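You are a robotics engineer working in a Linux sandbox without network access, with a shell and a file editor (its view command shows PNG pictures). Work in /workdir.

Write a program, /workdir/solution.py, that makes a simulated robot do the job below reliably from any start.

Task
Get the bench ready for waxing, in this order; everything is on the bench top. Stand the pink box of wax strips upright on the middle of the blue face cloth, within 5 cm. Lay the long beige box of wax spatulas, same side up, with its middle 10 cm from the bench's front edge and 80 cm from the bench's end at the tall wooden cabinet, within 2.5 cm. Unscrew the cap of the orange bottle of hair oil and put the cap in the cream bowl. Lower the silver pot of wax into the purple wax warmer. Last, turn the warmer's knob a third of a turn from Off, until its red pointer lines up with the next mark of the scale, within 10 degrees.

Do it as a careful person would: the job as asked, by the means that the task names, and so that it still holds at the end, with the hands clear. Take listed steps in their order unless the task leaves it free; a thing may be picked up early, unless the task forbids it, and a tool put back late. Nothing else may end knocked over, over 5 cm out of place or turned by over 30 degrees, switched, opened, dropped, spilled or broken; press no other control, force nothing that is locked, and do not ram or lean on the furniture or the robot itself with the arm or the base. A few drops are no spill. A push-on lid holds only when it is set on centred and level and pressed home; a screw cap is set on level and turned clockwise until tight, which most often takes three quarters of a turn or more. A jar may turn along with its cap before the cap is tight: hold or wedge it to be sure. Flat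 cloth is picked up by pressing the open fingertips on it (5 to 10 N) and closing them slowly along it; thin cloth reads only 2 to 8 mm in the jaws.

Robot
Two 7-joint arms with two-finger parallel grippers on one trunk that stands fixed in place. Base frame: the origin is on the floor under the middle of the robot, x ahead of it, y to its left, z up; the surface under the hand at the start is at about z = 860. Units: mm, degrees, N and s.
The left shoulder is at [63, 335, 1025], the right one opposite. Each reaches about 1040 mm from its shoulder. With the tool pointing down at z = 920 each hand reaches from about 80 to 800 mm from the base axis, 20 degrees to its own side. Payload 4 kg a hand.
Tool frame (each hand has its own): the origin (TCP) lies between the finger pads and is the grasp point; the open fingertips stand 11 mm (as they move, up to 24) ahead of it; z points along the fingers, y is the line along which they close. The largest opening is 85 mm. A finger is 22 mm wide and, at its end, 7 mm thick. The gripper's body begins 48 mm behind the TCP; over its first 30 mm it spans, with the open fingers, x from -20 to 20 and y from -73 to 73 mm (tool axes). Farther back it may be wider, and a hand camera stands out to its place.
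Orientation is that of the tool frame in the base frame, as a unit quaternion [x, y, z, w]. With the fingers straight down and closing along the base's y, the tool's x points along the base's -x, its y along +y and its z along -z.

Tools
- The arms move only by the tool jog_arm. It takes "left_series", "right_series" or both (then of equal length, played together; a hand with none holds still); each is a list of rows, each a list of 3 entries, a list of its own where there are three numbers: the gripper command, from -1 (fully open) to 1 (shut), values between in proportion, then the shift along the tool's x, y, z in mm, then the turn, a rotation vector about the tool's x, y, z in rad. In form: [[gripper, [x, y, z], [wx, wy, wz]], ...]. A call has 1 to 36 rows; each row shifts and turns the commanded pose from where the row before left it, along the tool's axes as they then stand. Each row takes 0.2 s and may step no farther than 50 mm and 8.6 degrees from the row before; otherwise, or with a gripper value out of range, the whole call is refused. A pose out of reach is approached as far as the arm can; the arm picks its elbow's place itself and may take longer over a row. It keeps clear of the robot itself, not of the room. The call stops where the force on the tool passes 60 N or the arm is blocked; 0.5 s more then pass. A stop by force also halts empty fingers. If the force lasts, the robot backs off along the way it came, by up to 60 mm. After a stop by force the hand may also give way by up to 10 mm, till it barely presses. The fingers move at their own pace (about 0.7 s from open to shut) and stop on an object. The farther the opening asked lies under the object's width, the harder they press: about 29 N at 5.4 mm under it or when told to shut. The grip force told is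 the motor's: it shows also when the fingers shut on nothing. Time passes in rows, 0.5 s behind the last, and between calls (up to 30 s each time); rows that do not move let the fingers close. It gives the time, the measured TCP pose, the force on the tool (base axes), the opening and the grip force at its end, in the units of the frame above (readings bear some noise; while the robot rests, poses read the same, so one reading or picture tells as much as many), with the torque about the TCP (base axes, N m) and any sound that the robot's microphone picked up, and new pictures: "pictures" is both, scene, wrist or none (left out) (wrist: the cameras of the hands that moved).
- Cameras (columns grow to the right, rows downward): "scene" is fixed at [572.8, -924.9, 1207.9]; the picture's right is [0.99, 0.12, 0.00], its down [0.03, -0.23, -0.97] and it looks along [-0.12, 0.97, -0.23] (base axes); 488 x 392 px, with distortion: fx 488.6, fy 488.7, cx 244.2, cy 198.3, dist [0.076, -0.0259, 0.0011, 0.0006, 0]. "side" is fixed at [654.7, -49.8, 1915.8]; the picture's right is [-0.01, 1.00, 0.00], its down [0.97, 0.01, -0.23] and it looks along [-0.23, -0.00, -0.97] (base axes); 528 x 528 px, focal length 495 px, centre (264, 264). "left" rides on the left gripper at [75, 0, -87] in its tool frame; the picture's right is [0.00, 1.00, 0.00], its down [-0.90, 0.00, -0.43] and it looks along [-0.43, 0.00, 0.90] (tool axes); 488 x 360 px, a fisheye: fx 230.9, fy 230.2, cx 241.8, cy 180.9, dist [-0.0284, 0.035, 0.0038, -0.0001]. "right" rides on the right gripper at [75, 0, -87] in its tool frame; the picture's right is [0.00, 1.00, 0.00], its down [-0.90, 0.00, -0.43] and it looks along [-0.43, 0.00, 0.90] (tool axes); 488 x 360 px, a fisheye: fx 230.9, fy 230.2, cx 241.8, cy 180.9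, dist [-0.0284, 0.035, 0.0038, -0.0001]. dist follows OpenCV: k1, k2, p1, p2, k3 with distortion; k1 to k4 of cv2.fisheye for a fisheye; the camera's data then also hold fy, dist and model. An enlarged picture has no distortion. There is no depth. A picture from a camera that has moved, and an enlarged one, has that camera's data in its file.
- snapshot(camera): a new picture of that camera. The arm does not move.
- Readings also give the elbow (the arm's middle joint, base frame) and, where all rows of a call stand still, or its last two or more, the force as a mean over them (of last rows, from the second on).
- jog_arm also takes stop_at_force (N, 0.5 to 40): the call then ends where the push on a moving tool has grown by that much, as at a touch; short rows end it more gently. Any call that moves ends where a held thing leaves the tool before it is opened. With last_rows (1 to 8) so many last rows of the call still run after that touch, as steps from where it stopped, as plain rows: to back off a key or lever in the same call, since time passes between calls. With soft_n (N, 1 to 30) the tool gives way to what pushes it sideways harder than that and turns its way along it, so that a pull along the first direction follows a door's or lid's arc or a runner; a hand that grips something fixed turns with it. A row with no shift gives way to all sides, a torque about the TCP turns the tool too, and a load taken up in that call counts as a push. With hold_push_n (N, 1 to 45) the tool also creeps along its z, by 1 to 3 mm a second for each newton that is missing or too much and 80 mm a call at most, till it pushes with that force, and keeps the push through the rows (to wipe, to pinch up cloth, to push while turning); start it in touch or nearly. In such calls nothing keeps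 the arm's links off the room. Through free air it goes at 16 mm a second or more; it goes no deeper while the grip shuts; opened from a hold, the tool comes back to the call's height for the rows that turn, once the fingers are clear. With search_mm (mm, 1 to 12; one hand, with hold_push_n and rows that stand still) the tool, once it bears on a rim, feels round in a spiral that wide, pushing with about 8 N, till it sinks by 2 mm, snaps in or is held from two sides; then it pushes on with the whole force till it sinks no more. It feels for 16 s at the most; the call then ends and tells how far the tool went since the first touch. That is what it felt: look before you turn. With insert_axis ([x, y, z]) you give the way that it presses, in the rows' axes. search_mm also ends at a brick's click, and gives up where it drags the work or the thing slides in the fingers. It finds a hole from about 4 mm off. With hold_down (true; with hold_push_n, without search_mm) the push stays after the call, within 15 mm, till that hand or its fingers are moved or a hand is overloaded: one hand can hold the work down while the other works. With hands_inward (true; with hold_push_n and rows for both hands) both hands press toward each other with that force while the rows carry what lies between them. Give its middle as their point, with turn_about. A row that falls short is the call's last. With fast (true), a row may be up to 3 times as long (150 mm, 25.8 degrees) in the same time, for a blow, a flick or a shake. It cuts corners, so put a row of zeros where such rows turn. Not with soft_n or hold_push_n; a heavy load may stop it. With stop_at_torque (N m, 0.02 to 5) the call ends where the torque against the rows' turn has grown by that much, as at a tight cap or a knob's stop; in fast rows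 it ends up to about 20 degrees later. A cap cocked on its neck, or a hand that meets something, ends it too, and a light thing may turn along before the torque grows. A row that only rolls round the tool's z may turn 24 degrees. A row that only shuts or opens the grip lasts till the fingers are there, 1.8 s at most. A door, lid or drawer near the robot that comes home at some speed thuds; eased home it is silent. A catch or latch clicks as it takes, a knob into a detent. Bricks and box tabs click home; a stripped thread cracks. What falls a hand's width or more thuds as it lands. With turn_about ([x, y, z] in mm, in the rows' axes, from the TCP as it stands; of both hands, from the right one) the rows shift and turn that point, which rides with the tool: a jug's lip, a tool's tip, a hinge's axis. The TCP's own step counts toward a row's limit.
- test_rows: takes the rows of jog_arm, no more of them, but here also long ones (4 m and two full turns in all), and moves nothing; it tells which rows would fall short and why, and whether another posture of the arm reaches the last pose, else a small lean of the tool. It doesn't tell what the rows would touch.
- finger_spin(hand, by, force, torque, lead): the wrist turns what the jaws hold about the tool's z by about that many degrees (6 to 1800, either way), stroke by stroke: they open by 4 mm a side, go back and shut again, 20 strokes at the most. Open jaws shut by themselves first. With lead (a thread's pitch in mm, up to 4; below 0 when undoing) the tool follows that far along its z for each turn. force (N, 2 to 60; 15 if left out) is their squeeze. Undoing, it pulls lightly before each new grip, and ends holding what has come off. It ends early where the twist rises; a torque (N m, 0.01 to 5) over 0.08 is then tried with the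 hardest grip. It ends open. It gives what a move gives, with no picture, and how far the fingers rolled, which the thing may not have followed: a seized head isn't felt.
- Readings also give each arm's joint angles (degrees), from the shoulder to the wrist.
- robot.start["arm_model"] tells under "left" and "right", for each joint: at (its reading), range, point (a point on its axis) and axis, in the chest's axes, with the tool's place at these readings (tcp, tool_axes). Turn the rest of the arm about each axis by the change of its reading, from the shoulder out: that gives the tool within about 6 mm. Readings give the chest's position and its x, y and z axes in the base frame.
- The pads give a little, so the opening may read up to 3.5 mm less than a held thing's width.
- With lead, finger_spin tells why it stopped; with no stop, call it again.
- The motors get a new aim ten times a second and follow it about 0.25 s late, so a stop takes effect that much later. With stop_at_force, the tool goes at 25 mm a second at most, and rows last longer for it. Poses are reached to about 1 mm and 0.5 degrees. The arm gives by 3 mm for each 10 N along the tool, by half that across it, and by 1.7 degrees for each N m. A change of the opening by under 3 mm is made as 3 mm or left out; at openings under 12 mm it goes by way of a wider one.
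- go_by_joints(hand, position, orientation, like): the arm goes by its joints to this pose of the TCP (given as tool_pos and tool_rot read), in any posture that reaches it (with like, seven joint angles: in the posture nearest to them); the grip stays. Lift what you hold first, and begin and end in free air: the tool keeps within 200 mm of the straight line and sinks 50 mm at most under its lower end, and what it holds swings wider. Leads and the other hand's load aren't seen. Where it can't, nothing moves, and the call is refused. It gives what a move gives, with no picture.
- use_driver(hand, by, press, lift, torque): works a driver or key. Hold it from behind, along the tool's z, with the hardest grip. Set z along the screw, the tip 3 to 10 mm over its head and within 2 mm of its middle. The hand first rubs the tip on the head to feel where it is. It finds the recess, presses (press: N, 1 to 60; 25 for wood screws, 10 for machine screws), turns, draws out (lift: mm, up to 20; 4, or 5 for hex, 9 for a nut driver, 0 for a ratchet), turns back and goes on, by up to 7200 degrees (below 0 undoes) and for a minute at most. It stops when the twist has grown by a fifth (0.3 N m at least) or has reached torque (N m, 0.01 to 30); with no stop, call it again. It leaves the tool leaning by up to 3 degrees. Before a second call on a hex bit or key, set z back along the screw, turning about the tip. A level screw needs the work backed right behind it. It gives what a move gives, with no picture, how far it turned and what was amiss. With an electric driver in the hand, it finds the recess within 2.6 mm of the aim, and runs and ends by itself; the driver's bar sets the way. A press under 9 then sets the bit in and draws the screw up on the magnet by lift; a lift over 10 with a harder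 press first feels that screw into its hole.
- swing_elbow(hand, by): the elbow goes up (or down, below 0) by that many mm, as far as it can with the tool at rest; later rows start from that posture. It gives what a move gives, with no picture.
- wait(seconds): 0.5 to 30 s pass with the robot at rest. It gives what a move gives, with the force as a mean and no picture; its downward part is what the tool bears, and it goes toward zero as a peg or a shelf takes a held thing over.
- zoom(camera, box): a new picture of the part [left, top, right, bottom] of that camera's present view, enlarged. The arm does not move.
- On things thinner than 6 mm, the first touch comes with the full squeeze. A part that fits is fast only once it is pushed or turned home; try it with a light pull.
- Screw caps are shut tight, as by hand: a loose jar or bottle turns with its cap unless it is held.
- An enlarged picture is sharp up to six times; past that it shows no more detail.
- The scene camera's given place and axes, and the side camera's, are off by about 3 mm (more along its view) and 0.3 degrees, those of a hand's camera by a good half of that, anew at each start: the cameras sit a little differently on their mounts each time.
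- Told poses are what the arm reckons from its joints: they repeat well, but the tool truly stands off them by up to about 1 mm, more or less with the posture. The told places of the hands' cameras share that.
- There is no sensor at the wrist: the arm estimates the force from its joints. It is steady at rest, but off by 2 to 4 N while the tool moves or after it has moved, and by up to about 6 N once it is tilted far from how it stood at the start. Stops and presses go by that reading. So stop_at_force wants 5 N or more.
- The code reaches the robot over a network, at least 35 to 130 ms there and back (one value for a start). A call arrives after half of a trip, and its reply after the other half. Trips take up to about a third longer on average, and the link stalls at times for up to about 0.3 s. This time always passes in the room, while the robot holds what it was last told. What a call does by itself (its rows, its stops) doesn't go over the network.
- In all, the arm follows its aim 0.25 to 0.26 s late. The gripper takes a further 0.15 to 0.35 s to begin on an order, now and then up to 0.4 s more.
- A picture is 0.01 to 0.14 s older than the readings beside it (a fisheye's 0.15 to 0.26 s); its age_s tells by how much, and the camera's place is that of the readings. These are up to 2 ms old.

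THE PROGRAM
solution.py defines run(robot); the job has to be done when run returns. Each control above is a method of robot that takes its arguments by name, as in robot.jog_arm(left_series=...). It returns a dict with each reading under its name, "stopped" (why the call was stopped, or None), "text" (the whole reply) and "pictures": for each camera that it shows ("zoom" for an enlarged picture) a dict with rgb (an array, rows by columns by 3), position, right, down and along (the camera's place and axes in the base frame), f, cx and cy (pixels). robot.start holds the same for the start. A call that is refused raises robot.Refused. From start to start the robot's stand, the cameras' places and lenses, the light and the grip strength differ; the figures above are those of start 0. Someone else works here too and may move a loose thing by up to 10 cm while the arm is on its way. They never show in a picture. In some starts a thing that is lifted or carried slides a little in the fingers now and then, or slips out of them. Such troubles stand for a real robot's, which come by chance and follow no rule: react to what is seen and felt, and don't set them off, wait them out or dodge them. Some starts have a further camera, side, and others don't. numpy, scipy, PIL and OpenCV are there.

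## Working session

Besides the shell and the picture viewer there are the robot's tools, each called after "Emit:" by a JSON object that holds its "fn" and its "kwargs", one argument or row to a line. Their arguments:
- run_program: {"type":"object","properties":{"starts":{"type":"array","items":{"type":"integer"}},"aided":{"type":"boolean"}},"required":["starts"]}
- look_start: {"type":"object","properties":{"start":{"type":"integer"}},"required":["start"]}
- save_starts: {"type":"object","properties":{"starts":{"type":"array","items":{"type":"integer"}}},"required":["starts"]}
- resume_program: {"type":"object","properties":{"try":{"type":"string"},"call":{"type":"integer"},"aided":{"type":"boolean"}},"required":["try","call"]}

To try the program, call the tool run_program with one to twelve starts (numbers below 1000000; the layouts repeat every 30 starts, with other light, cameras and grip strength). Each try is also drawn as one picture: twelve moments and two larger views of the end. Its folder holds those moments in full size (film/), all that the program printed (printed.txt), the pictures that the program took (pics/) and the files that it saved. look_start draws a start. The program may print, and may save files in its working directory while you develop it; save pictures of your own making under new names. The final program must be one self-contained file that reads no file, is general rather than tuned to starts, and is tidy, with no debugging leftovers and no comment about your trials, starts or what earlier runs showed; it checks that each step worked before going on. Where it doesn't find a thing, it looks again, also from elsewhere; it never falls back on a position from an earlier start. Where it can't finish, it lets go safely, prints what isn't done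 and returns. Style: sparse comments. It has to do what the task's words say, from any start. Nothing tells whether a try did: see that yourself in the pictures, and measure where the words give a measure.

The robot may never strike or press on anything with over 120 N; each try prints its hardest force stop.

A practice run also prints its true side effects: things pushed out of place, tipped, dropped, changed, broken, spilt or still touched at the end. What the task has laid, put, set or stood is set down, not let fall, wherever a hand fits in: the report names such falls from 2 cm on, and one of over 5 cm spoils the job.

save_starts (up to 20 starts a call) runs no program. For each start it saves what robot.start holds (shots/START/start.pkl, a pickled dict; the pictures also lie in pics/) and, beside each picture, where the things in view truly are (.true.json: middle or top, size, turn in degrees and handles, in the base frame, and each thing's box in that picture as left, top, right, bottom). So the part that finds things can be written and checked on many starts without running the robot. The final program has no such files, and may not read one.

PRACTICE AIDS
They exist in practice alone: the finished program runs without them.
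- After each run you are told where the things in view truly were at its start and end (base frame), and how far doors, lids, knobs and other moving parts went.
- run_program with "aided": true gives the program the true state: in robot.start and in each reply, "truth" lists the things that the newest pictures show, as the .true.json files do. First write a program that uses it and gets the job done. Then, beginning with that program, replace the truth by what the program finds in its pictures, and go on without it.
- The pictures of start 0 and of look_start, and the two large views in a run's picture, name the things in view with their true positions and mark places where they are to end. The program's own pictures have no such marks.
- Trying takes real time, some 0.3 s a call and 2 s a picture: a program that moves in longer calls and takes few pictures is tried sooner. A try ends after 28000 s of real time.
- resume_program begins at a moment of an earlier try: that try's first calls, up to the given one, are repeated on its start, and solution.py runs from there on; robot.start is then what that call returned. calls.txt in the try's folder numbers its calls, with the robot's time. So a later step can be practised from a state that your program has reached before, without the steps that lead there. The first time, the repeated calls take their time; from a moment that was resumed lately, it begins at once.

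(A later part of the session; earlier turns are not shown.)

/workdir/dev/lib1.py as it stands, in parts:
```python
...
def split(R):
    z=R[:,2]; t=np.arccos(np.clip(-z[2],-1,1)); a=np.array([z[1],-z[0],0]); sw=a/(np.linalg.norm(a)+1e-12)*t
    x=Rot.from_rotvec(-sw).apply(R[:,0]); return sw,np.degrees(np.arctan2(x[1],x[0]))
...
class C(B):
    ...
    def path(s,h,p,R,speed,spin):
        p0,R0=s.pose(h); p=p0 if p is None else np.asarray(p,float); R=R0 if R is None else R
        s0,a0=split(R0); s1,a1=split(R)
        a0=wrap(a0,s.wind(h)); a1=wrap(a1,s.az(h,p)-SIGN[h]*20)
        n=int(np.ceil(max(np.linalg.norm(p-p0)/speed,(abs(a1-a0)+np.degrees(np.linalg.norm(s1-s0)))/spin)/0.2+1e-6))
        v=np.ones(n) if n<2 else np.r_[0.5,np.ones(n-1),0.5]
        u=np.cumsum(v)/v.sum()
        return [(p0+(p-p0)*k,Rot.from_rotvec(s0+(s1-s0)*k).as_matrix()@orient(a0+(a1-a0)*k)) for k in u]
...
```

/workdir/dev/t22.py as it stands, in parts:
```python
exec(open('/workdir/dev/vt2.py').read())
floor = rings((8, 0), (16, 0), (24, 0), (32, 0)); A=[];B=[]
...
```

Emit:
{"fn": "run_program", "kwargs": {
  "starts": [40,41,42,43,44,45,46,47,48,49]
}}

```text
start 40: the program ran to its end; ended at 260 s after 149 calls; force stops 0; side effects: none; picture: runs/014_start40/film.png
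truly, at the start (base frame, mm): wax strips box middle [390.0, 170.0, 935.0], turned -90.0 degrees; face cloth middle [411.0, 449.0, 863.0], its own corners [[256.0, 608.0, 863.0], [253.0, 305.0, 863.0], [557.0, 297.0, 863.0], [559.0, 599.0, 866.0]], 100% lying open; wax spatulas box middle [430.0, -20.0, 885.0], turned -90.0 degrees; grooming bench front top [395.0, -370.0, 860.0], turned -90.0 degrees; hair oil bottle middle [530.0, -220.0, 940.0], turned -90.0 degrees; wax pot middle [582.0, 100.0, 889.0], turned -90.0 degrees; wax warmer top [850.0, 60.0, 920.0], turned -90.0 degrees; wax warmer dial middle [757.0, 60.0, 895.0], turned to 0.0 degrees (shut 0.0, open 240.0); hair oil bottle cap middle [530.0, -220.0, 1015.0], turned -90.0 degrees; hair piece middle [622.0, 287.0, 863.0], its own corners [[585.0, 408.0, 863.0], [591.0, 167.0, 863.0], [651.0, 166.0, 864.0], [646.0, 407.0, 863.0]], 100% lying open; eye serum bottle cap middle [600.0, 450.0, 945.0], turned -90.0 degrees; lather bowl middle [500.0, -350.0, 883.0], turned -90.0 degrees; eye serum bottle middle [600.0, 450.0, 905.0], turned -90.0 degrees; beauty fridge door middle [712.0, 474.0, 1031.0], turned to 0.0 degrees (shut 0.0, open 110.0); steam nozzle middle [838.0, 240.0, 1079.0], turned to -0.0 degrees (shut 0.0, open 40.0); steamer water tank middle [778.0, 239.0, 927.0], turned -90.0 degrees
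truly, at the end (base frame, mm): wax strips box middle [412.0, 450.0, 940.0], turned -91.0 degrees; face cloth middle [411.0, 449.0, 863.0], its own corners [[256.0, 608.0, 863.0], [253.0, 305.0, 863.0], [557.0, 297.0, 863.0], [559.0, 599.0, 866.0]], 100% lying open; wax spatulas box middle [371.0, -205.0, 885.0], turned -90.0 degrees; grooming bench front top [395.0, -370.0, 860.0], turned -90.0 degrees; hair oil bottle middle [530.0, -220.0, 940.0], turned -90.0 degrees; wax pot middle [833.0, 59.0, 949.0], turned -82.0 degrees; wax warmer top [851.0, 60.0, 920.0], turned -90.0 degrees; wax warmer dial middle [757.0, 60.0, 895.0], turned to 119.0 degrees (shut 0.0, open 240.0); steam nozzle middle [838.0, 240.0, 1079.0], turned to -0.0 degrees (shut 0.0, open 40.0); wax warmer middle [848.0, 60.0, 911.0], turned -90.0 degrees; steamer water tank middle [778.0, 239.0, 927.0], turned -90.0 degrees; face steamer switch middle [870.0, 188.0, 925.0], turned to -8.0 degrees (shut -8.0, open 8.0); heated hair roller middle [880.0, -90.0, 938.0], turned -90.0 degrees; face steamer middle [835.0, 240.0, 957.0], turned -90.0 degrees; roller set lid middle [849.0, -175.0, 971.0], turned to -0.0 degrees (shut 0.0, open 85.0); heated hair roller middle [880.0, -132.0, 938.0], turned -90.0 degrees
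truly, parts that move: wax warmer dial turns from 0 (shut) to 240 (open) degrees: 0 at the start, 0 to 119 on the way, 119 at the end; beauty fridge door turns from 0 (shut) to 110 (open) degrees: 0 at the start, 0 to 0 on the way, 0 at the end; steam nozzle turns from 0 (shut) to 40 (open) degrees: -0 at the start, -0 to -0 on the way, -0 at the end; face roller stone turns from 0 (shut) to 360 (open) degrees: 7.1 at the start, 7 to 7.1 on the way, 7 at the end; beauty fridge switch turns from -8 (shut) to 8 (open) degrees: -8 at the start, -8 to -8 on the way, -8 at the end; roller set switch turns from -8 (shut) to 8 (open) degrees: -8 at the start, -8 to -8 on the way, -8 at the end; make-up mirror head turns from 0 (shut) to 180 (open) degrees: 12 at the start, 12 to 12 on the way, 12 at the end; roller set lid turns from 0 (shut) to 85 (open) degrees: -0 at the start, -0 to -0 on the way, -0 at the end
The bench is ready.

start 41: the program ran to its end; ended at 260 s after 148 calls; force stops 0; side effects: none; picture: runs/014_start41/film.png
truly, at the start (base frame, mm): wax strips box middle [390.0, 120.0, 935.0], turned -90.0 degrees; face cloth middle [411.0, 399.0, 863.0], its own corners [[256.0, 558.0, 863.0], [253.0, 255.0, 863.0], [557.0, 247.0, 863.0], [559.0, 549.0, 866.0]], 100% lying open; wax spatulas box middle [430.0, -70.0, 885.0], turned -90.0 degrees; grooming bench front top [395.0, -420.0, 860.0], turned -90.0 degrees; hair oil bottle middle [530.0, -270.0, 940.0], turned -90.0 degrees; wax pot middle [582.0, 50.0, 889.0], turned -90.0 degrees; wax warmer top [850.0, 10.0, 920.0], turned -90.0 degrees; wax warmer dial middle [757.0, 10.0, 895.0], turned to 0.0 degrees (shut 0.0, open 240.0); hair oil bottle cap middle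 [530.0, -270.0, 1015.0], turned -90.0 degrees; hair piece middle [622.0, 237.0, 863.0], its own corners [[585.0, 358.0, 863.0], [591.0, 117.0, 863.0], [651.0, 116.0, 864.0], [646.0, 357.0, 863.0]], 100% lying open; lather bowl middle [500.0, -400.0, 883.0], turned -90.0 degrees; eye serum bottle cap middle [600.0, 400.0, 945.0], turned -90.0 degrees
truly, at the end (base frame, mm): wax strips box middle [407.0, 400.0, 940.0], turned -90.0 degrees; face cloth middle [411.0, 399.0, 863.0], its own corners [[256.0, 558.0, 863.0], [253.0, 255.0, 863.0], [557.0, 247.0, 863.0], [559.0, 549.0, 866.0]], 100% lying open; wax spatulas box middle [369.0, -252.0, 885.0], turned -90.0 degrees; grooming bench front top [395.0, -420.0, 860.0], turned -90.0 degrees; hair oil bottle middle [529.0, -270.0, 940.0], turned -90.0 degrees; wax pot middle [831.0, 9.0, 949.0], turned -88.0 degrees; wax warmer top [850.0, 12.0, 920.0], turned -91.0 degrees; wax warmer dial middle [756.0, 13.0, 895.0], turned to 120.1 degrees (shut 0.0, open 240.0); steam nozzle middle [838.0, 190.0, 1079.0], turned to -0.0 degrees (shut 0.0, open 40.0); wax warmer middle [847.0, 12.0, 911.0], turned -91.0 degrees; steamer water tank middle [778.0, 189.0, 927.0], turned -90.0 degrees; face steamer switch middle [870.0, 138.0, 925.0], turned to -8.0 degrees (shut -8.0, open 8.0); heated hair roller middle [880.0, -140.0, 938.0], turned -90.0 degrees; face steamer middle [835.0, 190.0, 957.0], turned -90.0 degrees; roller set lid middle [849.0, -225.0, 971.0], turned to -0.0 degrees (shut 0.0, open 85.0); heated hair roller middle [880.0, -182.0, 938.0], turned -90.0 degrees
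truly, parts that move: wax warmer dial turns from 0 (shut) to 240 (open) degrees: 0 at the start, 0 to 120.1 on the way, 120.1 at the end; beauty fridge door turns from 0 (shut) to 110 (open) degrees: 0 at the start, 0 to 0 on the way, 0 at the end; face roller stone turns from 0 (shut) to 360 (open) degrees: 7.1 at the start, 7 to 7.1 on the way, 7 at the end; beauty fridge switch turns from -8 (shut) to 8 (open) degrees: -8 at the start, -8 to -8 on the way, -8 at the end; roller set switch turns from -8 (shut) to 8 (open) degrees: -8 at the start, -8 to -8 on the way, -8 at the end; make-up mirror head turns from 0 (shut) to 180 (open) degrees: 12 at the start, 12 to 12 on the way, 12 at the end; roller set lid turns from 0 (shut) to 85 (open) degrees: -0 at the start, -0 to -0 on the way, -0 at the end; make-up mirror light button slides from 0 (shut) to 3 (open) mm: -0 at the start, -0 to -0 on the way, -0 at the end
The bench is ready.

start 42: the program ran to its end; ended at 280 s after 167 calls; force stops 0; side effects: none; picture: runs/014_start42/film.png
truly, at the start (base frame, mm): wax strips box middle [340.0, 70.0, 935.0], turned -90.0 degrees; face cloth middle [361.0, 349.0, 863.0], its own corners [[206.0, 508.0, 863.0], [203.0, 205.0, 863.0], [507.0, 197.0, 863.0], [509.0, 499.0, 866.0]], 100% lying open; wax spatulas box middle [380.0, -120.0, 885.0], turned -90.0 degrees; grooming bench front top [345.0, -470.0, 860.0], turned -90.0 degrees; hair oil bottle middle [480.0, -320.0, 940.0], turned -90.0 degrees; wax pot middle [532.0, 0.0, 889.0], turned -90.0 degrees; wax warmer top [800.0, -40.0, 920.0], turned -90.0 degrees; wax warmer dial middle [706.0, -40.0, 895.0], turned to 0.0 degrees (shut 0.0, open 240.0); hair oil bottle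 cap middle [480.0, -320.0, 1015.0], turned -90.0 degrees; hair piece middle [572.0, 187.0, 863.0], its own corners [[535.0, 308.0, 863.0], [541.0, 67.0, 863.0], [601.0, 66.0, 864.0], [596.0, 307.0, 863.0]], 100% lying open; eye serum bottle cap middle [550.0, 350.0, 945.0], turned -90.0 degrees; eye serum bottle middle [550.0, 350.0, 905.0], turned -90.0 degrees; steam nozzle middle [788.0, 140.0, 1079.0], turned to -0.0 degrees (shut 0.0, open 40.0); steamer water tank middle [728.0, 139.0, 927.0], turned -90.0 degrees; beauty fridge door middle [662.0, 374.0, 1031.0], turned to 0.0 degrees (shut 0.0, open 110.0); lather bowl middle [450.0, -450.0, 883.0], turned -90.0 degrees
truly, at the end (base frame, mm): wax strips box middle [359.0, 351.0, 940.0], turned -90.0 degrees; face cloth middle [361.0, 349.0, 863.0], its own corners [[206.0, 508.0, 863.0], [203.0, 205.0, 863.0], [507.0, 197.0, 863.0], [509.0, 499.0, 866.0]], 100% lying open; wax spatulas box middle [317.0, -302.0, 885.0], turned -90.0 degrees; grooming bench front top [345.0, -470.0, 860.0], turned -90.0 degrees; hair oil bottle middle [481.0, -320.0, 940.0], turned -90.0 degrees; wax pot middle [784.0, -42.0, 949.0], turned -77.0 degrees; wax warmer top [800.0, -38.0, 920.0], turned -91.0 degrees; wax warmer dial middle [707.0, -37.0, 895.0], turned to 119.2 degrees (shut 0.0, open 240.0); steam nozzle middle [788.0, 140.0, 1079.0], turned to -0.0 degrees (shut 0.0, open 40.0); wax warmer middle [797.0, -38.0, 911.0], turned -91.0 degrees; steamer water tank middle [728.0, 139.0, 927.0], turned -90.0 degrees; face steamer switch middle [820.0, 88.0, 925.0], turned to -8.0 degrees (shut -8.0, open 8.0); face steamer middle [785.0, 140.0, 957.0], turned -90.0 degrees; heated hair roller middle [830.0,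 -190.0, 938.0], turned -90.0 degrees; roller set lid middle [799.0, -275.0, 971.0], turned to -0.0 degrees (shut 0.0, open 85.0); hair piece middle [572.0, 187.0, 863.0], its own corners [[535.0, 308.0, 863.0], [541.0, 67.0, 863.0], [601.0, 66.0, 864.0], [596.0, 307.0, 863.0]], 100% lying open
truly, parts that move: wax warmer dial turns from 0 (shut) to 240 (open) degrees: 0 at the start, 0 to 119.2 on the way, 119.2 at the end; steam nozzle turns from 0 (shut) to 40 (open) degrees: -0 at the start, -0 to -0 on the way, -0 at the end; beauty fridge door turns from 0 (shut) to 110 (open) degrees: 0 at the start, 0 to 0 on the way, 0 at the end; roller set lid turns from 0 (shut) to 85 (open) degrees: -0 at the start, -0 to -0 on the way, -0 at the end; face roller stone turns from 0 (shut) to 360 (open) degrees: 7.1 at the start, 7 to 7.1 on the way, 7 at the end; beauty fridge switch turns from -8 (shut) to 8 (open) degrees: -8 at the start, -8 to -8 on the way, -8 at the end; roller set switch turns from -8 (shut) to 8 (open) degrees: -8 at the start, -8 to -8 on the way, -8 at the end; make-up mirror head turns from 0 (shut) to 180 (open) degrees: 12 at the start, 12 to 12 on the way, 12 at the end
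Trying again: it slipped out of the fingers
The bench is ready.

start 43: the program ran to its end; ended at 283 s after 152 calls; force stops 0; side effects: none; picture: runs/014_start43/film.png
truly, at the start (base frame, mm): wax strips box middle [440.0, 70.0, 935.0], turned -90.0 degrees; face cloth middle [461.0, 349.0, 863.0], its own corners [[306.0, 508.0, 863.0], [303.0, 205.0, 863.0], [607.0, 197.0, 863.0], [609.0, 499.0, 866.0]], 100% lying open; wax spatulas box middle [480.0, -120.0, 885.0], turned -90.0 degrees; grooming bench front top [445.0, -470.0, 860.0], turned -90.0 degrees; hair oil bottle middle [580.0, -320.0, 940.0], turned -90.0 degrees; wax pot middle [632.0, 0.0, 889.0], turned -90.0 degrees; wax warmer top [900.0, -40.0, 920.0], turned -90.0 degrees; wax warmer dial middle [806.0, -40.0, 895.0], turned to 0.0 degrees (shut 0.0, open 240.0); hair oil bottle cap middle [580.0, -320.0, 1015.0], turned -90.0 degrees; lather bowl middle [550.0, -450.0, 883.0], turned -90.0 degrees; hair piece middle [672.0, 187.0, 863.0], its own corners [[635.0, 308.0, 863.0], [641.0, 67.0, 863.0], [701.0, 66.0, 864.0], [696.0, 307.0, 863.0]], 100% lying open; eye serum bottle cap middle [650.0, 350.0, 945.0], turned -90.0 degrees
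truly, at the end (base frame, mm): wax strips box middle [459.0, 348.0, 940.0], turned -90.0 degrees; face cloth middle [461.0, 349.0, 863.0], its own corners [[306.0, 508.0, 863.0], [303.0, 205.0, 863.0], [607.0, 197.0, 863.0], [609.0, 499.0, 866.0]], 100% lying open; wax spatulas box middle [420.0, -304.0, 885.0], turned -91.0 degrees; grooming bench front top [445.0, -470.0, 860.0], turned -90.0 degrees; hair oil bottle middle [581.0, -320.0, 940.0], turned -90.0 degrees; wax pot middle [882.0, -41.0, 949.0], turned -84.0 degrees; wax warmer top [900.0, -39.0, 920.0], turned -91.0 degrees; wax warmer dial middle [807.0, -39.0, 895.0], turned to 117.3 degrees (shut 0.0, open 240.0); steam nozzle middle [888.0, 140.0, 1079.0], turned to -0.0 degrees (shut 0.0, open 40.0); wax warmer middle [897.0, -39.0, 911.0], turned -91.0 degrees; steamer water tank middle [828.0, 139.0, 927.0], turned -90.0 degrees; face steamer switch middle [920.0, 88.0, 925.0], turned to -8.0 degrees (shut -8.0, open 8.0); heated hair roller middle [930.0, -190.0, 938.0], turned -90.0 degrees; face steamer middle [885.0, 140.0, 957.0], turned -90.0 degrees; roller set lid middle [899.0, -275.0, 971.0], turned to -0.0 degrees (shut 0.0, open 85.0); heated hair roller middle [930.0, -232.0, 938.0], turned -90.0 degrees
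truly, parts that move: wax warmer dial turns from 0 (shut) to 240 (open) degrees: 0 at the start, 0 to 117.3 on the way, 117.3 at the end; beauty fridge door turns from 0 (shut) to 110 (open) degrees: 0 at the start, 0 to 0 on the way, 0 at the end; face roller stone turns from 0 (shut) to 360 (open) degrees: 7.1 at the start, 7 to 7.1 on the way, 7 at the end; beauty fridge switch turns from -8 (shut) to 8 (open) degrees: -8 at the start, -8 to -8 on the way, -8 at the end; roller set switch turns from -8 (shut) to 8 (open) degrees: -8 at the start, -8 to -8 on the way, -8 at the end; roller set lid turns from 0 (shut) to 85 (open) degrees: -0 at the start, -0 to -0 on the way, -0 at the end; make-up mirror head turns from 0 (shut) to 180 (open) degrees: 12 at the start, 12 to 12 on the way, 12 at the end; make-up mirror light button slides from 0 (shut) to 3 (open) mm: -0 at the start, -0 to -0 on the way, -0 at the end
The bench is ready.

start 44: the program ran to its end; ended at 274 s after 162 calls; force stops 0; side effects: none; picture: runs/014_start44/film.png
truly, at the start (base frame, mm): wax strips box middle [390.0, 170.0, 935.0], turned -90.0 degrees; face cloth middle [411.0, 449.0, 863.0], its own corners [[256.0, 608.0, 863.0], [253.0, 305.0, 863.0], [557.0, 297.0, 863.0], [559.0, 599.0, 866.0]], 100% lying open; wax spatulas box middle [430.0, -20.0, 885.0], turned -90.0 degrees; grooming bench front top [395.0, -370.0, 860.0], turned -90.0 degrees; hair oil bottle middle [530.0, -220.0, 940.0], turned -90.0 degrees; wax pot middle [582.0, 100.0, 889.0], turned -90.0 degrees; wax warmer top [850.0, 60.0, 920.0], turned -90.0 degrees; wax warmer dial middle [757.0, 60.0, 895.0], turned to 0.0 degrees (shut 0.0, open 240.0); hair oil bottle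 cap middle [530.0, -220.0, 1015.0], turned -90.0 degrees; lather bowl middle [500.0, -350.0, 883.0], turned -90.0 degrees; hair piece middle [622.0, 287.0, 863.0], its own corners [[585.0, 408.0, 863.0], [591.0, 167.0, 863.0], [651.0, 166.0, 864.0], [646.0, 407.0, 863.0]], 100% lying open
truly, at the end (base frame, mm): wax strips box middle [411.0, 452.0, 940.0], turned -90.0 degrees; face cloth middle [411.0, 449.0, 863.0], its own corners [[256.0, 608.0, 863.0], [253.0, 305.0, 863.0], [557.0, 297.0, 863.0], [559.0, 599.0, 866.0]], 100% lying open; wax spatulas box middle [369.0, -203.0, 885.0], turned -90.0 degrees; grooming bench front top [395.0, -370.0, 860.0], turned -90.0 degrees; hair oil bottle middle [530.0, -220.0, 940.0], turned -90.0 degrees; wax pot middle [833.0, 59.0, 949.0], turned -84.0 degrees; wax warmer top [850.0, 60.0, 920.0], turned -90.0 degrees; wax warmer dial middle [757.0, 61.0, 895.0], turned to 119.1 degrees (shut 0.0, open 240.0); steam nozzle middle [838.0, 240.0, 1079.0], turned to -0.0 degrees (shut 0.0, open 40.0); wax warmer middle [847.0, 60.0, 911.0], turned -90.0 degrees; steamer water tank middle [778.0, 239.0, 927.0], turned -90.0 degrees; face steamer switch middle [870.0, 188.0, 925.0], turned to -8.0 degrees (shut -8.0, open 8.0); heated hair roller middle [880.0, -90.0, 938.0], turned -90.0 degrees; face steamer middle [835.0, 240.0, 957.0], turned -90.0 degrees; roller set lid middle [849.0, -175.0, 971.0], turned to -0.0 degrees (shut 0.0, open 85.0); hair piece middle [622.0, 287.0, 863.0], its own corners [[585.0, 408.0, 863.0], [591.0, 167.0, 863.0], [651.0, 166.0, 864.0], [646.0, 407.0, 863.0]], 100% lying open
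truly, parts that move: wax warmer dial turns from 0 (shut) to 240 (open) degrees: 0 at the start, 0 to 119.1 on the way, 119.1 at the end; beauty fridge door turns from 0 (shut) to 110 (open) degrees: 0 at the start, 0 to 0 on the way, 0 at the end; face roller stone turns from 0 (shut) to 360 (open) degrees: 7.1 at the start, 7 to 7.1 on the way, 7 at the end; left top bench drawer slides from 0 (shut) to 360 (open) mm: 0 at the start, 0 to 0 on the way, 0 at the end; beauty fridge switch turns from -8 (shut) to 8 (open) degrees: -8 at the start, -8 to -8 on the way, -8 at the end; roller set switch turns from -8 (shut) to 8 (open) degrees: -8 at the start, -8 to -8 on the way, -8 at the end; middle top bench drawer slides from 0 (shut) to 360 (open) mm: 0 at the start, 0 to 0 on the way, 0 at the end; left glasses arm turns from 0 (shut) to 88 (open) degrees: -0 at the start, -0 to -0 on the way, -0 at the end
The bench is ready.

start 45: the program ran to its end; ended at 261 s after 148 calls; force stops 0; side effects: none; picture: runs/014_start45/film.png
truly, at the start (base frame, mm): wax strips box middle [390.0, 120.0, 935.0], turned -90.0 degrees; face cloth middle [411.0, 399.0, 863.0], its own corners [[256.0, 558.0, 863.0], [253.0, 255.0, 863.0], [557.0, 247.0, 863.0], [559.0, 549.0, 866.0]], 100% lying open; wax spatulas box middle [430.0, -70.0, 885.0], turned -90.0 degrees; grooming bench front top [395.0, -420.0, 860.0], turned -90.0 degrees; hair oil bottle middle [530.0, -270.0, 940.0], turned -90.0 degrees; wax pot middle [582.0, 50.0, 889.0], turned -90.0 degrees; wax warmer top [850.0, 10.0, 920.0], turned -90.0 degrees; wax warmer dial middle [757.0, 10.0, 895.0], turned to 0.0 degrees (shut 0.0, open 240.0); hair oil bottle cap middle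 [530.0, -270.0, 1015.0], turned -90.0 degrees; lather bowl middle [500.0, -400.0, 883.0], turned -90.0 degrees; hair piece middle [622.0, 237.0, 863.0], its own corners [[585.0, 358.0, 863.0], [591.0, 117.0, 863.0], [651.0, 116.0, 864.0], [646.0, 357.0, 863.0]], 100% lying open
truly, at the end (base frame, mm): wax strips box middle [411.0, 398.0, 940.0], turned -90.0 degrees; face cloth middle [411.0, 399.0, 863.0], its own corners [[256.0, 558.0, 863.0], [253.0, 255.0, 863.0], [557.0, 247.0, 863.0], [559.0, 549.0, 866.0]], 100% lying open; wax spatulas box middle [372.0, -252.0, 885.0], turned -90.0 degrees; grooming bench front top [395.0, -420.0, 860.0], turned -90.0 degrees; hair oil bottle middle [530.0, -270.0, 940.0], turned -90.0 degrees; wax pot middle [834.0, 10.0, 949.0], turned -85.0 degrees; wax warmer top [850.0, 11.0, 920.0], turned -90.0 degrees; wax warmer dial middle [756.0, 11.0, 895.0], turned to 119.9 degrees (shut 0.0, open 240.0); steam nozzle middle [838.0, 190.0, 1079.0], turned to -0.0 degrees (shut 0.0, open 40.0); wax warmer middle [847.0, 11.0, 911.0], turned -90.0 degrees; steamer water tank middle [778.0, 189.0, 927.0], turned -90.0 degrees; face steamer switch middle [870.0, 138.0, 925.0], turned to -8.0 degrees (shut -8.0, open 8.0); heated hair roller middle [880.0, -140.0, 938.0], turned -90.0 degrees; face steamer middle [835.0, 190.0, 957.0], turned -90.0 degrees; roller set lid middle [849.0, -225.0, 971.0], turned to -0.0 degrees (shut 0.0, open 85.0); heated hair roller middle [880.0, -182.0, 938.0], turned -90.0 degrees
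truly, parts that move: wax warmer dial turns from 0 (shut) to 240 (open) degrees: 0 at the start, 0 to 119.9 on the way, 119.9 at the end; beauty fridge door turns from 0 (shut) to 110 (open) degrees: 0 at the start, 0 to 0 on the way, 0 at the end; face roller stone turns from 0 (shut) to 360 (open) degrees: 7.1 at the start, 7 to 7.1 on the way, 7 at the end; left top bench drawer slides from 0 (shut) to 360 (open) mm: 0 at the start, 0 to 0 on the way, 0 at the end; beauty fridge switch turns from -8 (shut) to 8 (open) degrees: -8 at the start, -8 to -8 on the way, -8 at the end; roller set switch turns from -8 (shut) to 8 (open) degrees: -8 at the start, -8 to -8 on the way, -8 at the end; middle top bench drawer slides from 0 (shut) to 360 (open) mm: 0 at the start, 0 to 0 on the way, 0 at the end; make-up mirror head turns from 0 (shut) to 180 (open) degrees: 12 at the start, 12 to 12 on the way, 12 at the end
The bench is ready.

start 46: the program ran to its end; ended at 279 s after 150 calls; force stops 0; side effects: none; picture: runs/014_start46/film.png
truly, at the start (base frame, mm): wax strips box middle [440.0, 70.0, 935.0], turned -90.0 degrees; face cloth middle [461.0, 349.0, 863.0], its own corners [[306.0, 508.0, 863.0], [303.0, 205.0, 863.0], [607.0, 197.0, 863.0], [609.0, 499.0, 866.0]], 100% lying open; wax spatulas box middle [480.0, -120.0, 885.0], turned -90.0 degrees; grooming bench front top [445.0, -470.0, 860.0], turned -90.0 degrees; hair oil bottle middle [580.0, -320.0, 940.0], turned -90.0 degrees; wax pot middle [632.0, 0.0, 889.0], turned -90.0 degrees; wax warmer top [900.0, -40.0, 920.0], turned -90.0 degrees; wax warmer dial middle [806.0, -40.0, 895.0], turned to 0.0 degrees (shut 0.0, open 240.0); hair oil bottle cap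 middle [580.0, -320.0, 1015.0], turned -90.0 degrees; lather bowl middle [550.0, -450.0, 883.0], turned -90.0 degrees; hair piece middle [672.0, 187.0, 863.0], its own corners [[635.0, 308.0, 863.0], [641.0, 67.0, 863.0], [701.0, 66.0, 864.0], [696.0, 307.0, 863.0]], 100% lying open; eye serum bottle cap middle [650.0, 350.0, 945.0], turned -90.0 degrees
truly, at the end (base frame, mm): wax strips box middle [456.0, 349.0, 940.0], turned -91.0 degrees; face cloth middle [461.0, 349.0, 863.0], its own corners [[306.0, 508.0, 863.0], [303.0, 205.0, 863.0], [607.0, 197.0, 863.0], [609.0, 499.0, 866.0]], 100% lying open; wax spatulas box middle [421.0, -305.0, 885.0], turned -90.0 degrees; grooming bench front top [445.0, -470.0, 860.0], turned -90.0 degrees; hair oil bottle middle [581.0, -320.0, 940.0], turned -90.0 degrees; wax pot middle [885.0, -40.0, 949.0], turned -82.0 degrees; wax warmer top [901.0, -39.0, 920.0], turned -91.0 degrees; wax warmer dial middle [807.0, -38.0, 895.0], turned to 120.1 degrees (shut 0.0, open 240.0); steam nozzle middle [888.0, 140.0, 1079.0], turned to -0.0 degrees (shut 0.0, open 40.0); wax warmer middle [898.0, -39.0, 911.0], turned -91.0 degrees; steamer water tank middle [828.0, 139.0, 927.0], turned -90.0 degrees; face steamer switch middle [920.0, 88.0, 925.0], turned to -8.0 degrees (shut -8.0, open 8.0); heated hair roller middle [930.0, -190.0, 938.0], turned -90.0 degrees; face steamer middle [885.0, 140.0, 957.0], turned -90.0 degrees; roller set lid middle [899.0, -275.0, 971.0], turned to -0.0 degrees (shut 0.0, open 85.0); heated hair roller middle [930.0, -232.0, 938.0], turned -90.0 degrees
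truly, parts that move: wax warmer dial turns from 0 (shut) to 240 (open) degrees: 0 at the start, 0 to 120.1 on the way, 120.1 at the end; beauty fridge door turns from 0 (shut) to 110 (open) degrees: 0 at the start, 0 to 0 on the way, 0 at the end; face roller stone turns from 0 (shut) to 360 (open) degrees: 7.1 at the start, 7.1 to 7.1 on the way, 7.1 at the end; left top bench drawer slides from 0 (shut) to 360 (open) mm: 0 at the start, 0 to 0 on the way, 0 at the end; beauty fridge switch turns from -8 (shut) to 8 (open) degrees: -8 at the start, -8 to -8 on the way, -8 at the end; roller set switch turns from -8 (shut) to 8 (open) degrees: -8 at the start, -8 to -8 on the way, -8 at the end; middle top bench drawer slides from 0 (shut) to 360 (open) mm: 0 at the start, 0 to 0 on the way, 0 at the end; make-up mirror head turns from 0 (shut) to 180 (open) degrees: 12 at the start, 12 to 12 on the way, 12 at the end
The bench is ready.

start 47: the program ran to its end; ended at 302 s after 183 calls; force stops 0; side effects: none; picture: runs/014_start47/film.png
truly, at the start (base frame, mm): wax strips box middle [390.0, 170.0, 935.0], turned -90.0 degrees; face cloth middle [411.0, 449.0, 863.0], its own corners [[256.0, 608.0, 863.0], [253.0, 305.0, 863.0], [557.0, 297.0, 863.0], [559.0, 599.0, 866.0]], 100% lying open; wax spatulas box middle [430.0, -20.0, 885.0], turned -90.0 degrees; grooming bench front top [395.0, -370.0, 860.0], turned -90.0 degrees; hair oil bottle middle [530.0, -220.0, 940.0], turned -90.0 degrees; wax pot middle [582.0, 100.0, 889.0], turned -90.0 degrees; wax warmer top [850.0, 60.0, 920.0], turned -90.0 degrees; wax warmer dial middle [757.0, 60.0, 895.0], turned to 0.0 degrees (shut 0.0, open 240.0); hair oil bottle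 cap middle [530.0, -220.0, 1015.0], turned -90.0 degrees; lather bowl middle [500.0, -350.0, 883.0], turned -90.0 degrees; hair piece middle [622.0, 287.0, 863.0], its own corners [[585.0, 408.0, 863.0], [591.0, 167.0, 863.0], [651.0, 166.0, 864.0], [646.0, 407.0, 863.0]], 100% lying open
truly, at the end (base frame, mm): wax strips box middle [410.0, 451.0, 940.0], turned -90.0 degrees; face cloth middle [411.0, 449.0, 863.0], its own corners [[256.0, 608.0, 863.0], [253.0, 305.0, 863.0], [557.0, 297.0, 863.0], [559.0, 599.0, 866.0]], 100% lying open; wax spatulas box middle [372.0, -206.0, 885.0], turned -90.0 degrees; grooming bench front top [395.0, -370.0, 860.0], turned -90.0 degrees; hair oil bottle middle [530.0, -220.0, 940.0], turned -90.0 degrees; wax pot middle [831.0, 59.0, 949.0], turned -84.0 degrees; wax warmer top [850.0, 61.0, 920.0], turned -90.0 degrees; wax warmer dial middle [757.0, 61.0, 895.0], turned to 118.0 degrees (shut 0.0, open 240.0); steam nozzle middle [838.0, 240.0, 1079.0], turned to -0.0 degrees (shut 0.0, open 40.0); wax warmer middle [847.0, 61.0, 911.0], turned -90.0 degrees; steamer water tank middle [778.0, 239.0, 927.0], turned -90.0 degrees; face steamer switch middle [870.0, 188.0, 925.0], turned to -8.0 degrees (shut -8.0, open 8.0); heated hair roller middle [880.0, -90.0, 938.0], turned -90.0 degrees; face steamer middle [835.0, 240.0, 957.0], turned -90.0 degrees; roller set lid middle [849.0, -175.0, 971.0], turned to -0.0 degrees (shut 0.0, open 85.0); heated hair roller middle [880.0, -132.0, 938.0], turned -90.0 degrees
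truly, parts that move: wax warmer dial turns from 0 (shut) to 240 (open) degrees: 0 at the start, 0 to 118 on the way, 118 at the end; beauty fridge door turns from 0 (shut) to 110 (open) degrees: 0 at the start, 0 to 0 on the way, 0 at the end; face roller stone turns from 0 (shut) to 360 (open) degrees: 7.1 at the start, 7 to 7.1 on the way, 7 at the end; beauty fridge switch turns from -8 (shut) to 8 (open) degrees: -8 at the start, -8 to -8 on the way, -8 at the end; roller set switch turns from -8 (shut) to 8 (open) degrees: -8 at the start, -8 to -8 on the way, -8 at the end; roller set lid turns from 0 (shut) to 85 (open) degrees: -0 at the start, -0 to -0 on the way, -0 at the end; make-up mirror head turns from 0 (shut) to 180 (open) degrees: 12 at the start, 12 to 12 on the way, 12 at the end; make-up mirror light button slides from 0 (shut) to 3 (open) mm: -0 at the start, -0 to -0 on the way, -0 at the end
Trying again: the box of wax spatulas has moved
Trying again: the pot slid in the fingers
The bench is ready.

start 48: the program ran to its end; ended at 267 s after 149 calls; force stops 0; side effects: none; picture: runs/014_start48/film.png
truly, at the start (base frame, mm): wax strips box middle [390.0, 120.0, 935.0], turned -90.0 degrees; face cloth middle [411.0, 399.0, 863.0], its own corners [[256.0, 558.0, 863.0], [253.0, 255.0, 863.0], [557.0, 247.0, 863.0], [559.0, 549.0, 866.0]], 100% lying open; wax spatulas box middle [430.0, -70.0, 885.0], turned -90.0 degrees; grooming bench front top [395.0, -420.0, 860.0], turned -90.0 degrees; hair oil bottle middle [530.0, -270.0, 940.0], turned -90.0 degrees; wax pot middle [582.0, 50.0, 889.0], turned -90.0 degrees; wax warmer top [850.0, 10.0, 920.0], turned -90.0 degrees; wax warmer dial middle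 [757.0, 10.0, 895.0], turned to 0.0 degrees (shut 0.0, open 240.0); hair oil bottle cap middle [530.0, -270.0, 1015.0], turned -90.0 degrees; lather bowl middle [500.0, -400.0, 883.0], turned -90.0 degrees; heated hair roller middle [650.0, -450.0, 891.0], turned -90.0 degrees; hair piece middle [622.0, 237.0, 863.0], its own corners [[585.0, 358.0, 863.0], [591.0, 117.0, 863.0], [651.0, 116.0, 864.0], [646.0, 357.0, 863.0]], 100% lying open
truly, at the end (base frame, mm): wax strips box middle [411.0, 400.0, 940.0], turned -90.0 degrees; face cloth middle [411.0, 399.0, 863.0], its own corners [[256.0, 558.0, 863.0], [253.0, 255.0, 863.0], [557.0, 247.0, 863.0], [559.0, 549.0, 866.0]], 100% lying open; wax spatulas box middle [371.0, -254.0, 885.0], turned -89.0 degrees; grooming bench front top [395.0, -420.0, 860.0], turned -90.0 degrees; hair oil bottle middle [530.0, -270.0, 940.0], turned -90.0 degrees; wax pot middle [834.0, 10.0, 949.0], turned -84.0 degrees; wax warmer top [851.0, 11.0, 920.0], turned -91.0 degrees; wax warmer dial middle [757.0, 13.0, 895.0], turned to 119.8 degrees (shut 0.0, open 240.0); steam nozzle middle [838.0, 190.0, 1079.0], turned to -0.0 degrees (shut 0.0, open 40.0); wax warmer middle [848.0, 11.0, 911.0], turned -91.0 degrees; steamer water tank middle [778.0, 189.0, 927.0], turned -90.0 degrees; face steamer switch middle [870.0, 138.0, 925.0], turned to -8.0 degrees (shut -8.0, open 8.0); heated hair roller middle [880.0, -140.0, 938.0], turned -90.0 degrees; face steamer middle [835.0, 190.0, 957.0], turned -90.0 degrees; roller set lid middle [849.0, -225.0, 971.0], turned to -0.0 degrees (shut 0.0, open 85.0); heated hair roller middle [880.0, -182.0, 938.0], turned -90.0 degrees
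truly, parts that move: wax warmer dial turns from 0 (shut) to 240 (open) degrees: 0 at the start, 0 to 119.8 on the way, 119.8 at the end; beauty fridge door turns from 0 (shut) to 110 (open) degrees: 0 at the start, 0 to 0 on the way, 0 at the end; face roller stone turns from 0 (shut) to 360 (open) degrees: 7.1 at the start, 7 to 7.1 on the way, 7 at the end; beauty fridge switch turns from -8 (shut) to 8 (open) degrees: -8 at the start, -8 to -8 on the way, -8 at the end; roller set switch turns from -8 (shut) to 8 (open) degrees: -8 at the start, -8 to -8 on the way, -8 at the end; make-up mirror head turns from 0 (shut) to 180 (open) degrees: 12 at the start, 12 to 12 on the way, 12 at the end; roller set lid turns from 0 (shut) to 85 (open) degrees: -0 at the start, -0 to -0 on the way, -0 at the end; left glasses arm turns from 0 (shut) to 88 (open) degrees: -0 at the start, -0 to -0 on the way, -0 at the end
The bench is ready.

start 49: the program ran to its end; ended at 277 s after 158 calls; force stops 0; side effects: none; picture: runs/014_start49/film.png
truly, at the start (base frame, mm): wax strips box middle [390.0, 170.0, 935.0], turned -90.0 degrees; face cloth middle [411.0, 449.0, 863.0], its own corners [[256.0, 608.0, 863.0], [253.0, 305.0, 863.0], [557.0, 297.0, 863.0], [559.0, 599.0, 866.0]], 100% lying open; wax spatulas box middle [430.0, -20.0, 885.0], turned -90.0 degrees; grooming bench front top [395.0, -370.0, 860.0], turned -90.0 degrees; hair oil bottle middle [530.0, -220.0, 940.0], turned -90.0 degrees; wax pot middle [582.0, 100.0, 889.0], turned -90.0 degrees; wax warmer top [850.0, 60.0, 920.0], turned -90.0 degrees; wax warmer dial middle [757.0, 60.0, 895.0], turned to 0.0 degrees (shut 0.0, open 240.0); hair oil bottle cap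 middle [530.0, -220.0, 1015.0], turned -90.0 degrees; lather bowl middle [500.0, -350.0, 883.0], turned -90.0 degrees; hair piece middle [622.0, 287.0, 863.0], its own corners [[585.0, 408.0, 863.0], [591.0, 167.0, 863.0], [651.0, 166.0, 864.0], [646.0, 407.0, 863.0]], 100% lying open
truly, at the end (base frame, mm): wax strips box middle [411.0, 450.0, 940.0], turned -90.0 degrees; face cloth middle [411.0, 449.0, 863.0], its own corners [[256.0, 608.0, 863.0], [253.0, 305.0, 863.0], [557.0, 297.0, 863.0], [559.0, 599.0, 866.0]], 100% lying open; wax spatulas box middle [374.0, -202.0, 885.0], turned -90.0 degrees; grooming bench front top [395.0, -370.0, 860.0], turned -90.0 degrees; hair oil bottle middle [530.0, -220.0, 940.0], turned -90.0 degrees; wax pot middle [833.0, 62.0, 949.0], turned -87.0 degrees; wax warmer top [850.0, 62.0, 920.0], turned -91.0 degrees; wax warmer dial middle [757.0, 64.0, 895.0], turned to 119.4 degrees (shut 0.0, open 240.0); steam nozzle middle [838.0, 240.0, 1079.0], turned to -0.0 degrees (shut 0.0, open 40.0); wax warmer middle [847.0, 62.0, 911.0], turned -91.0 degrees; steamer water tank middle [778.0, 239.0, 927.0], turned -90.0 degrees; face steamer switch middle [870.0, 188.0, 925.0], turned to -8.0 degrees (shut -8.0, open 8.0); face steamer middle [835.0, 240.0, 957.0], turned -90.0 degrees; heated hair roller middle [880.0, -90.0, 938.0], turned -90.0 degrees; roller set lid middle [849.0, -175.0, 971.0], turned to -0.0 degrees (shut 0.0, open 85.0); heated hair roller middle [880.0, -132.0, 938.0], turned -90.0 degrees
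truly, parts that move: wax warmer dial turns from 0 (shut) to 240 (open) degrees: 0 at the start, 0 to 119.4 on the way, 119.4 at the end; beauty fridge door turns from 0 (shut) to 110 (open) degrees: 0 at the start, 0 to 0 on the way, 0 at the end; face roller stone turns from 0 (shut) to 360 (open) degrees: 7.1 at the start, 7.1 to 7.1 on the way, 7.1 at the end; left top bench drawer slides from 0 (shut) to 360 (open) mm: 0 at the start, 0 to 0 on the way, 0 at the end; beauty fridge switch turns from -8 (shut) to 8 (open) degrees: -8 at the start, -8 to -8 on the way, -8 at the end; roller set switch turns from -8 (shut) to 8 (open) degrees: -8 at the start, -8 to -8 on the way, -8 at the end; middle top bench drawer slides from 0 (shut) to 360 (open) mm: 0 at the start, 0 to 0 on the way, 0 at the end; roller set lid turns from 0 (shut) to 85 (open) degrees: -0 at the start, -0 to -0 on the way, -0 at the end
Trying again: the box of wax spatulas has moved
The bench is ready.
```

```bash
cd /workdir && ls runs/014_start42 runs/014_start42/pics | head -60; sed -n 1,60p runs/014_start42/calls.txt | cut -c1-170
```

```text
runs/014_start42:
calls.txt
film
film.png
pics
printed.txt
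solution.py

runs/014_start42/pics:
000_left.json
000_left.png
000_right.json
000_right.png
000_scene.json
000_scene.png
000_side.json
000_side.png
007_left.json
007_left.png
008_right.json
008_right.png
010_right.json
010_right.png
015_left.json
015_left.png
017_left.json
017_left.png
019_left.json
019_left.png
022_left.json
022_left.png
032_left.json
032_left.png
034_left.json
034_left.png
040_right.json
040_right.png
042_right.json
042_right.png
044_right.json
044_right.png
054_right.json
054_right.png
059_right.json
059_right.png
063_left.json
063_left.png
064_right.json
064_right.png
066_left.json
066_left.png
067_right.json
067_right.png
070_left.json
070_left.png
071_right.json
071_right.png
076_zoom.json
076_zoom.png
078_zoom.json
1 6.3 s jog_arm
2 7.5 s jog_arm
3 13.7 s jog_arm
4 14.9 s jog_arm
5 14.9 s snapshot
6 15.1 s snapshot
7 16.8 s jog_arm
8 16.9 s snapshot
9 18.9 s jog_arm
10 34.1 s jog_arm
11 34.2 s snapshot
12 36.6 s jog_arm
13 36.7 s snapshot
14 38.6 s jog_arm
15 38.6 s snapshot
16 41.7 s jog_arm
17 41.7 s snapshot
18 43.6 s jog_arm
19 45.3 s jog_arm
20 49.3 s jog_arm
21 52.3 s jog_arm
22 53.7 s jog_arm
23 55.1 s jog_arm
24 56.7 s jog_arm
25 56.7 s snapshot
26 58.0 s jog_arm
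27 58.1 s snapshot
28 62.4 s jog_arm
29 66.4 s jog_arm
30 67.9 s jog_arm
31 68.0 s snapshot
32 69.9 s jog_arm
33 70.0 s snapshot
34 72.6 s jog_arm
35 72.7 s snapshot
36 74.6 s jog_arm
37 76.0 s jog_arm
38 79.0 s jog_arm
39 81.0 s jog_arm
40 82.4 s jog_arm
41 83.8 s jog_arm
42 85.0 s jog_arm
43 85.0 s snapshot
44 86.7 s jog_arm
45 92.1 s jog_arm
46 92.2 s snapshot
47 97.1 s jog_arm
48 98.7 s jog_arm
49 98.8 s snapshot
50 98.9 s snapshot
51 102.7 s jog_arm
52 102.7 s snapshot
53 102.8 s snapshot
54 106.0 s jog_arm
55 106.0 s snapshot
56 106.2 s snapshot
57 107.2 s jog_arm
58 109.0 s jog_arm
59 112.1 s jog_arm
60 112.2 s zoom
```

View /workdir/runs/014_start42/film.png

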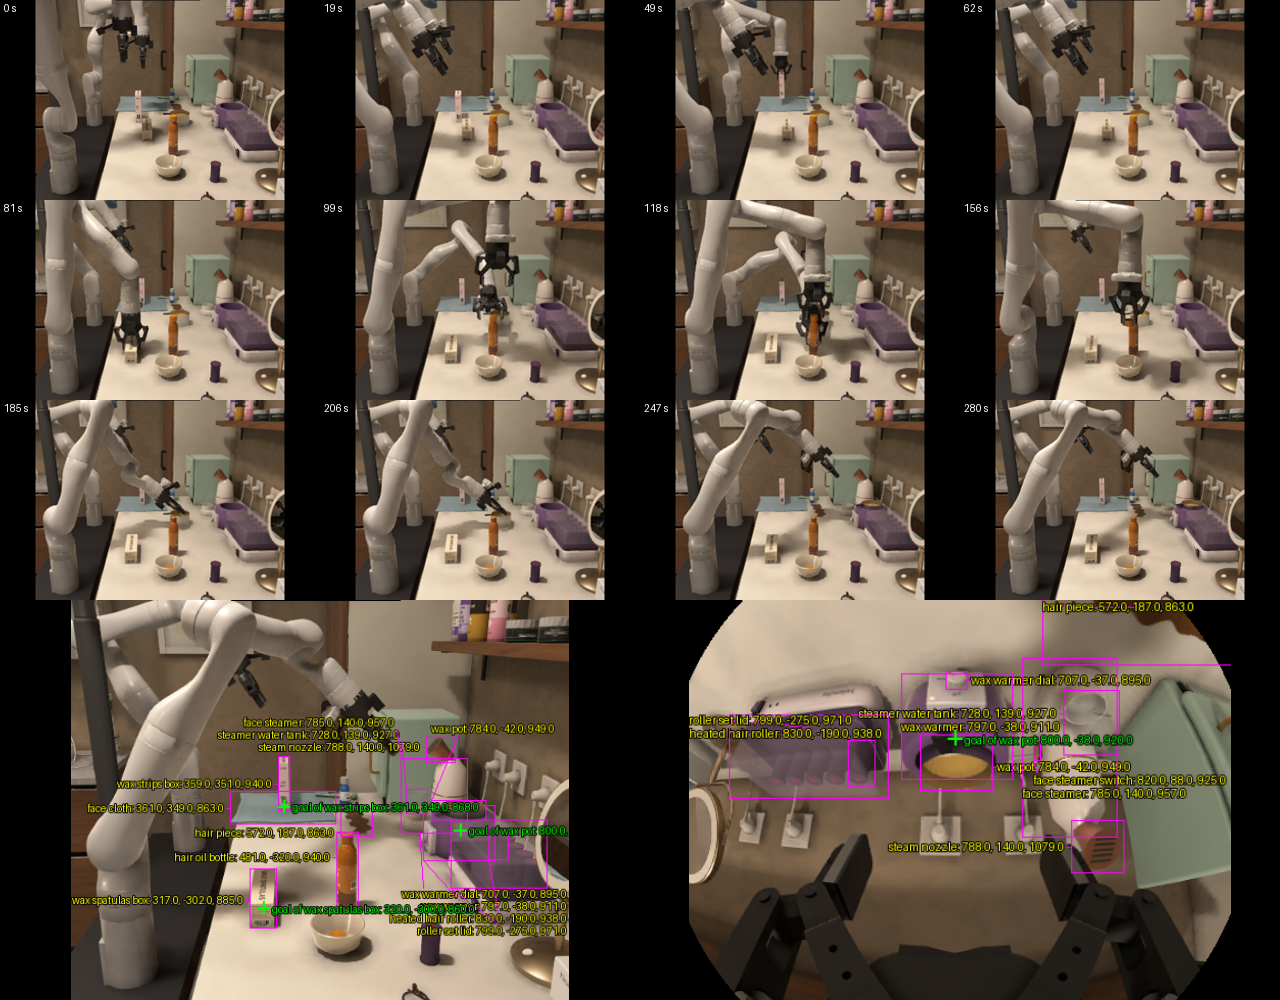

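```bash
cd /workdir && cat > dev/endcheck.py <<'E'
import sys, glob, json, numpy as np, cv2
sys.path.insert(0,'/workdir/dev')
import importlib.util
sp=importlib.util.spec_from_file_location('s','/workdir/dev/final_v1.py'); s=importlib.util.module_from_spec(sp); sp.loader.exec_module(s)
tiles=[]
for d in sys.argv[1:]:
    lefts=sorted(glob.glob(d+'/pics/*_left.png')); n=int(lefts[-1].split('/')[-1][:3])
    r=[p for p in sorted(glob.glob(d+'/pics/*_right.png')) if int(p.split('/')[-1][:3])>n][0]
    im=cv2.imread(r)
    end=cv2.imread(sorted(glob.glob(d+'/film/*.png'))[-1])
    t=np.hstack([cv2.resize(im[20:300,110:440],(330,280)),cv2.resize(end,(310,280))])
    cv2.putText(t,d.split('_')[-1],(5,18),0,0.6,(0,255,0),2); tiles.append(t)
while len(tiles)%2: tiles.append(0*tiles[0])
cv2.imwrite('/workdir/dev/end.png',np.vstack([np.hstack(tiles[i:i+2]) for i in range(0,len(tiles),2)]))
E
python3 dev/endcheck.py runs/014_start4? ; sed -n 88,112p runs/014_start42/calls.txt | tr '\n' ';'
```

```text
88 176.6 s snapshot;89 177.8 s jog_arm;90 180.1 s jog_arm;91 181.5 s jog_arm;92 181.6 s snapshot;93 181.8 s zoom;94 183.7 s jog_arm;95 183.7 s snapshot;96 184.9 s jog_arm;97 186.9 s jog_arm;98 187.0 s snapshot;99 188.4 s jog_arm;100 189.6 s jog_arm;101 189.7 s snapshot;102 191.9 s jog_arm;103 193.1 s jog_arm;104 195.2 s jog_arm;105 196.7 s jog_arm;106 196.8 s snapshot;107 197.1 s snapshot;108 198.3 s jog_arm;109 200.7 s jog_arm;110 202.1 s jog_arm;111 202.1 s snapshot;112 202.3 s zoom;
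```

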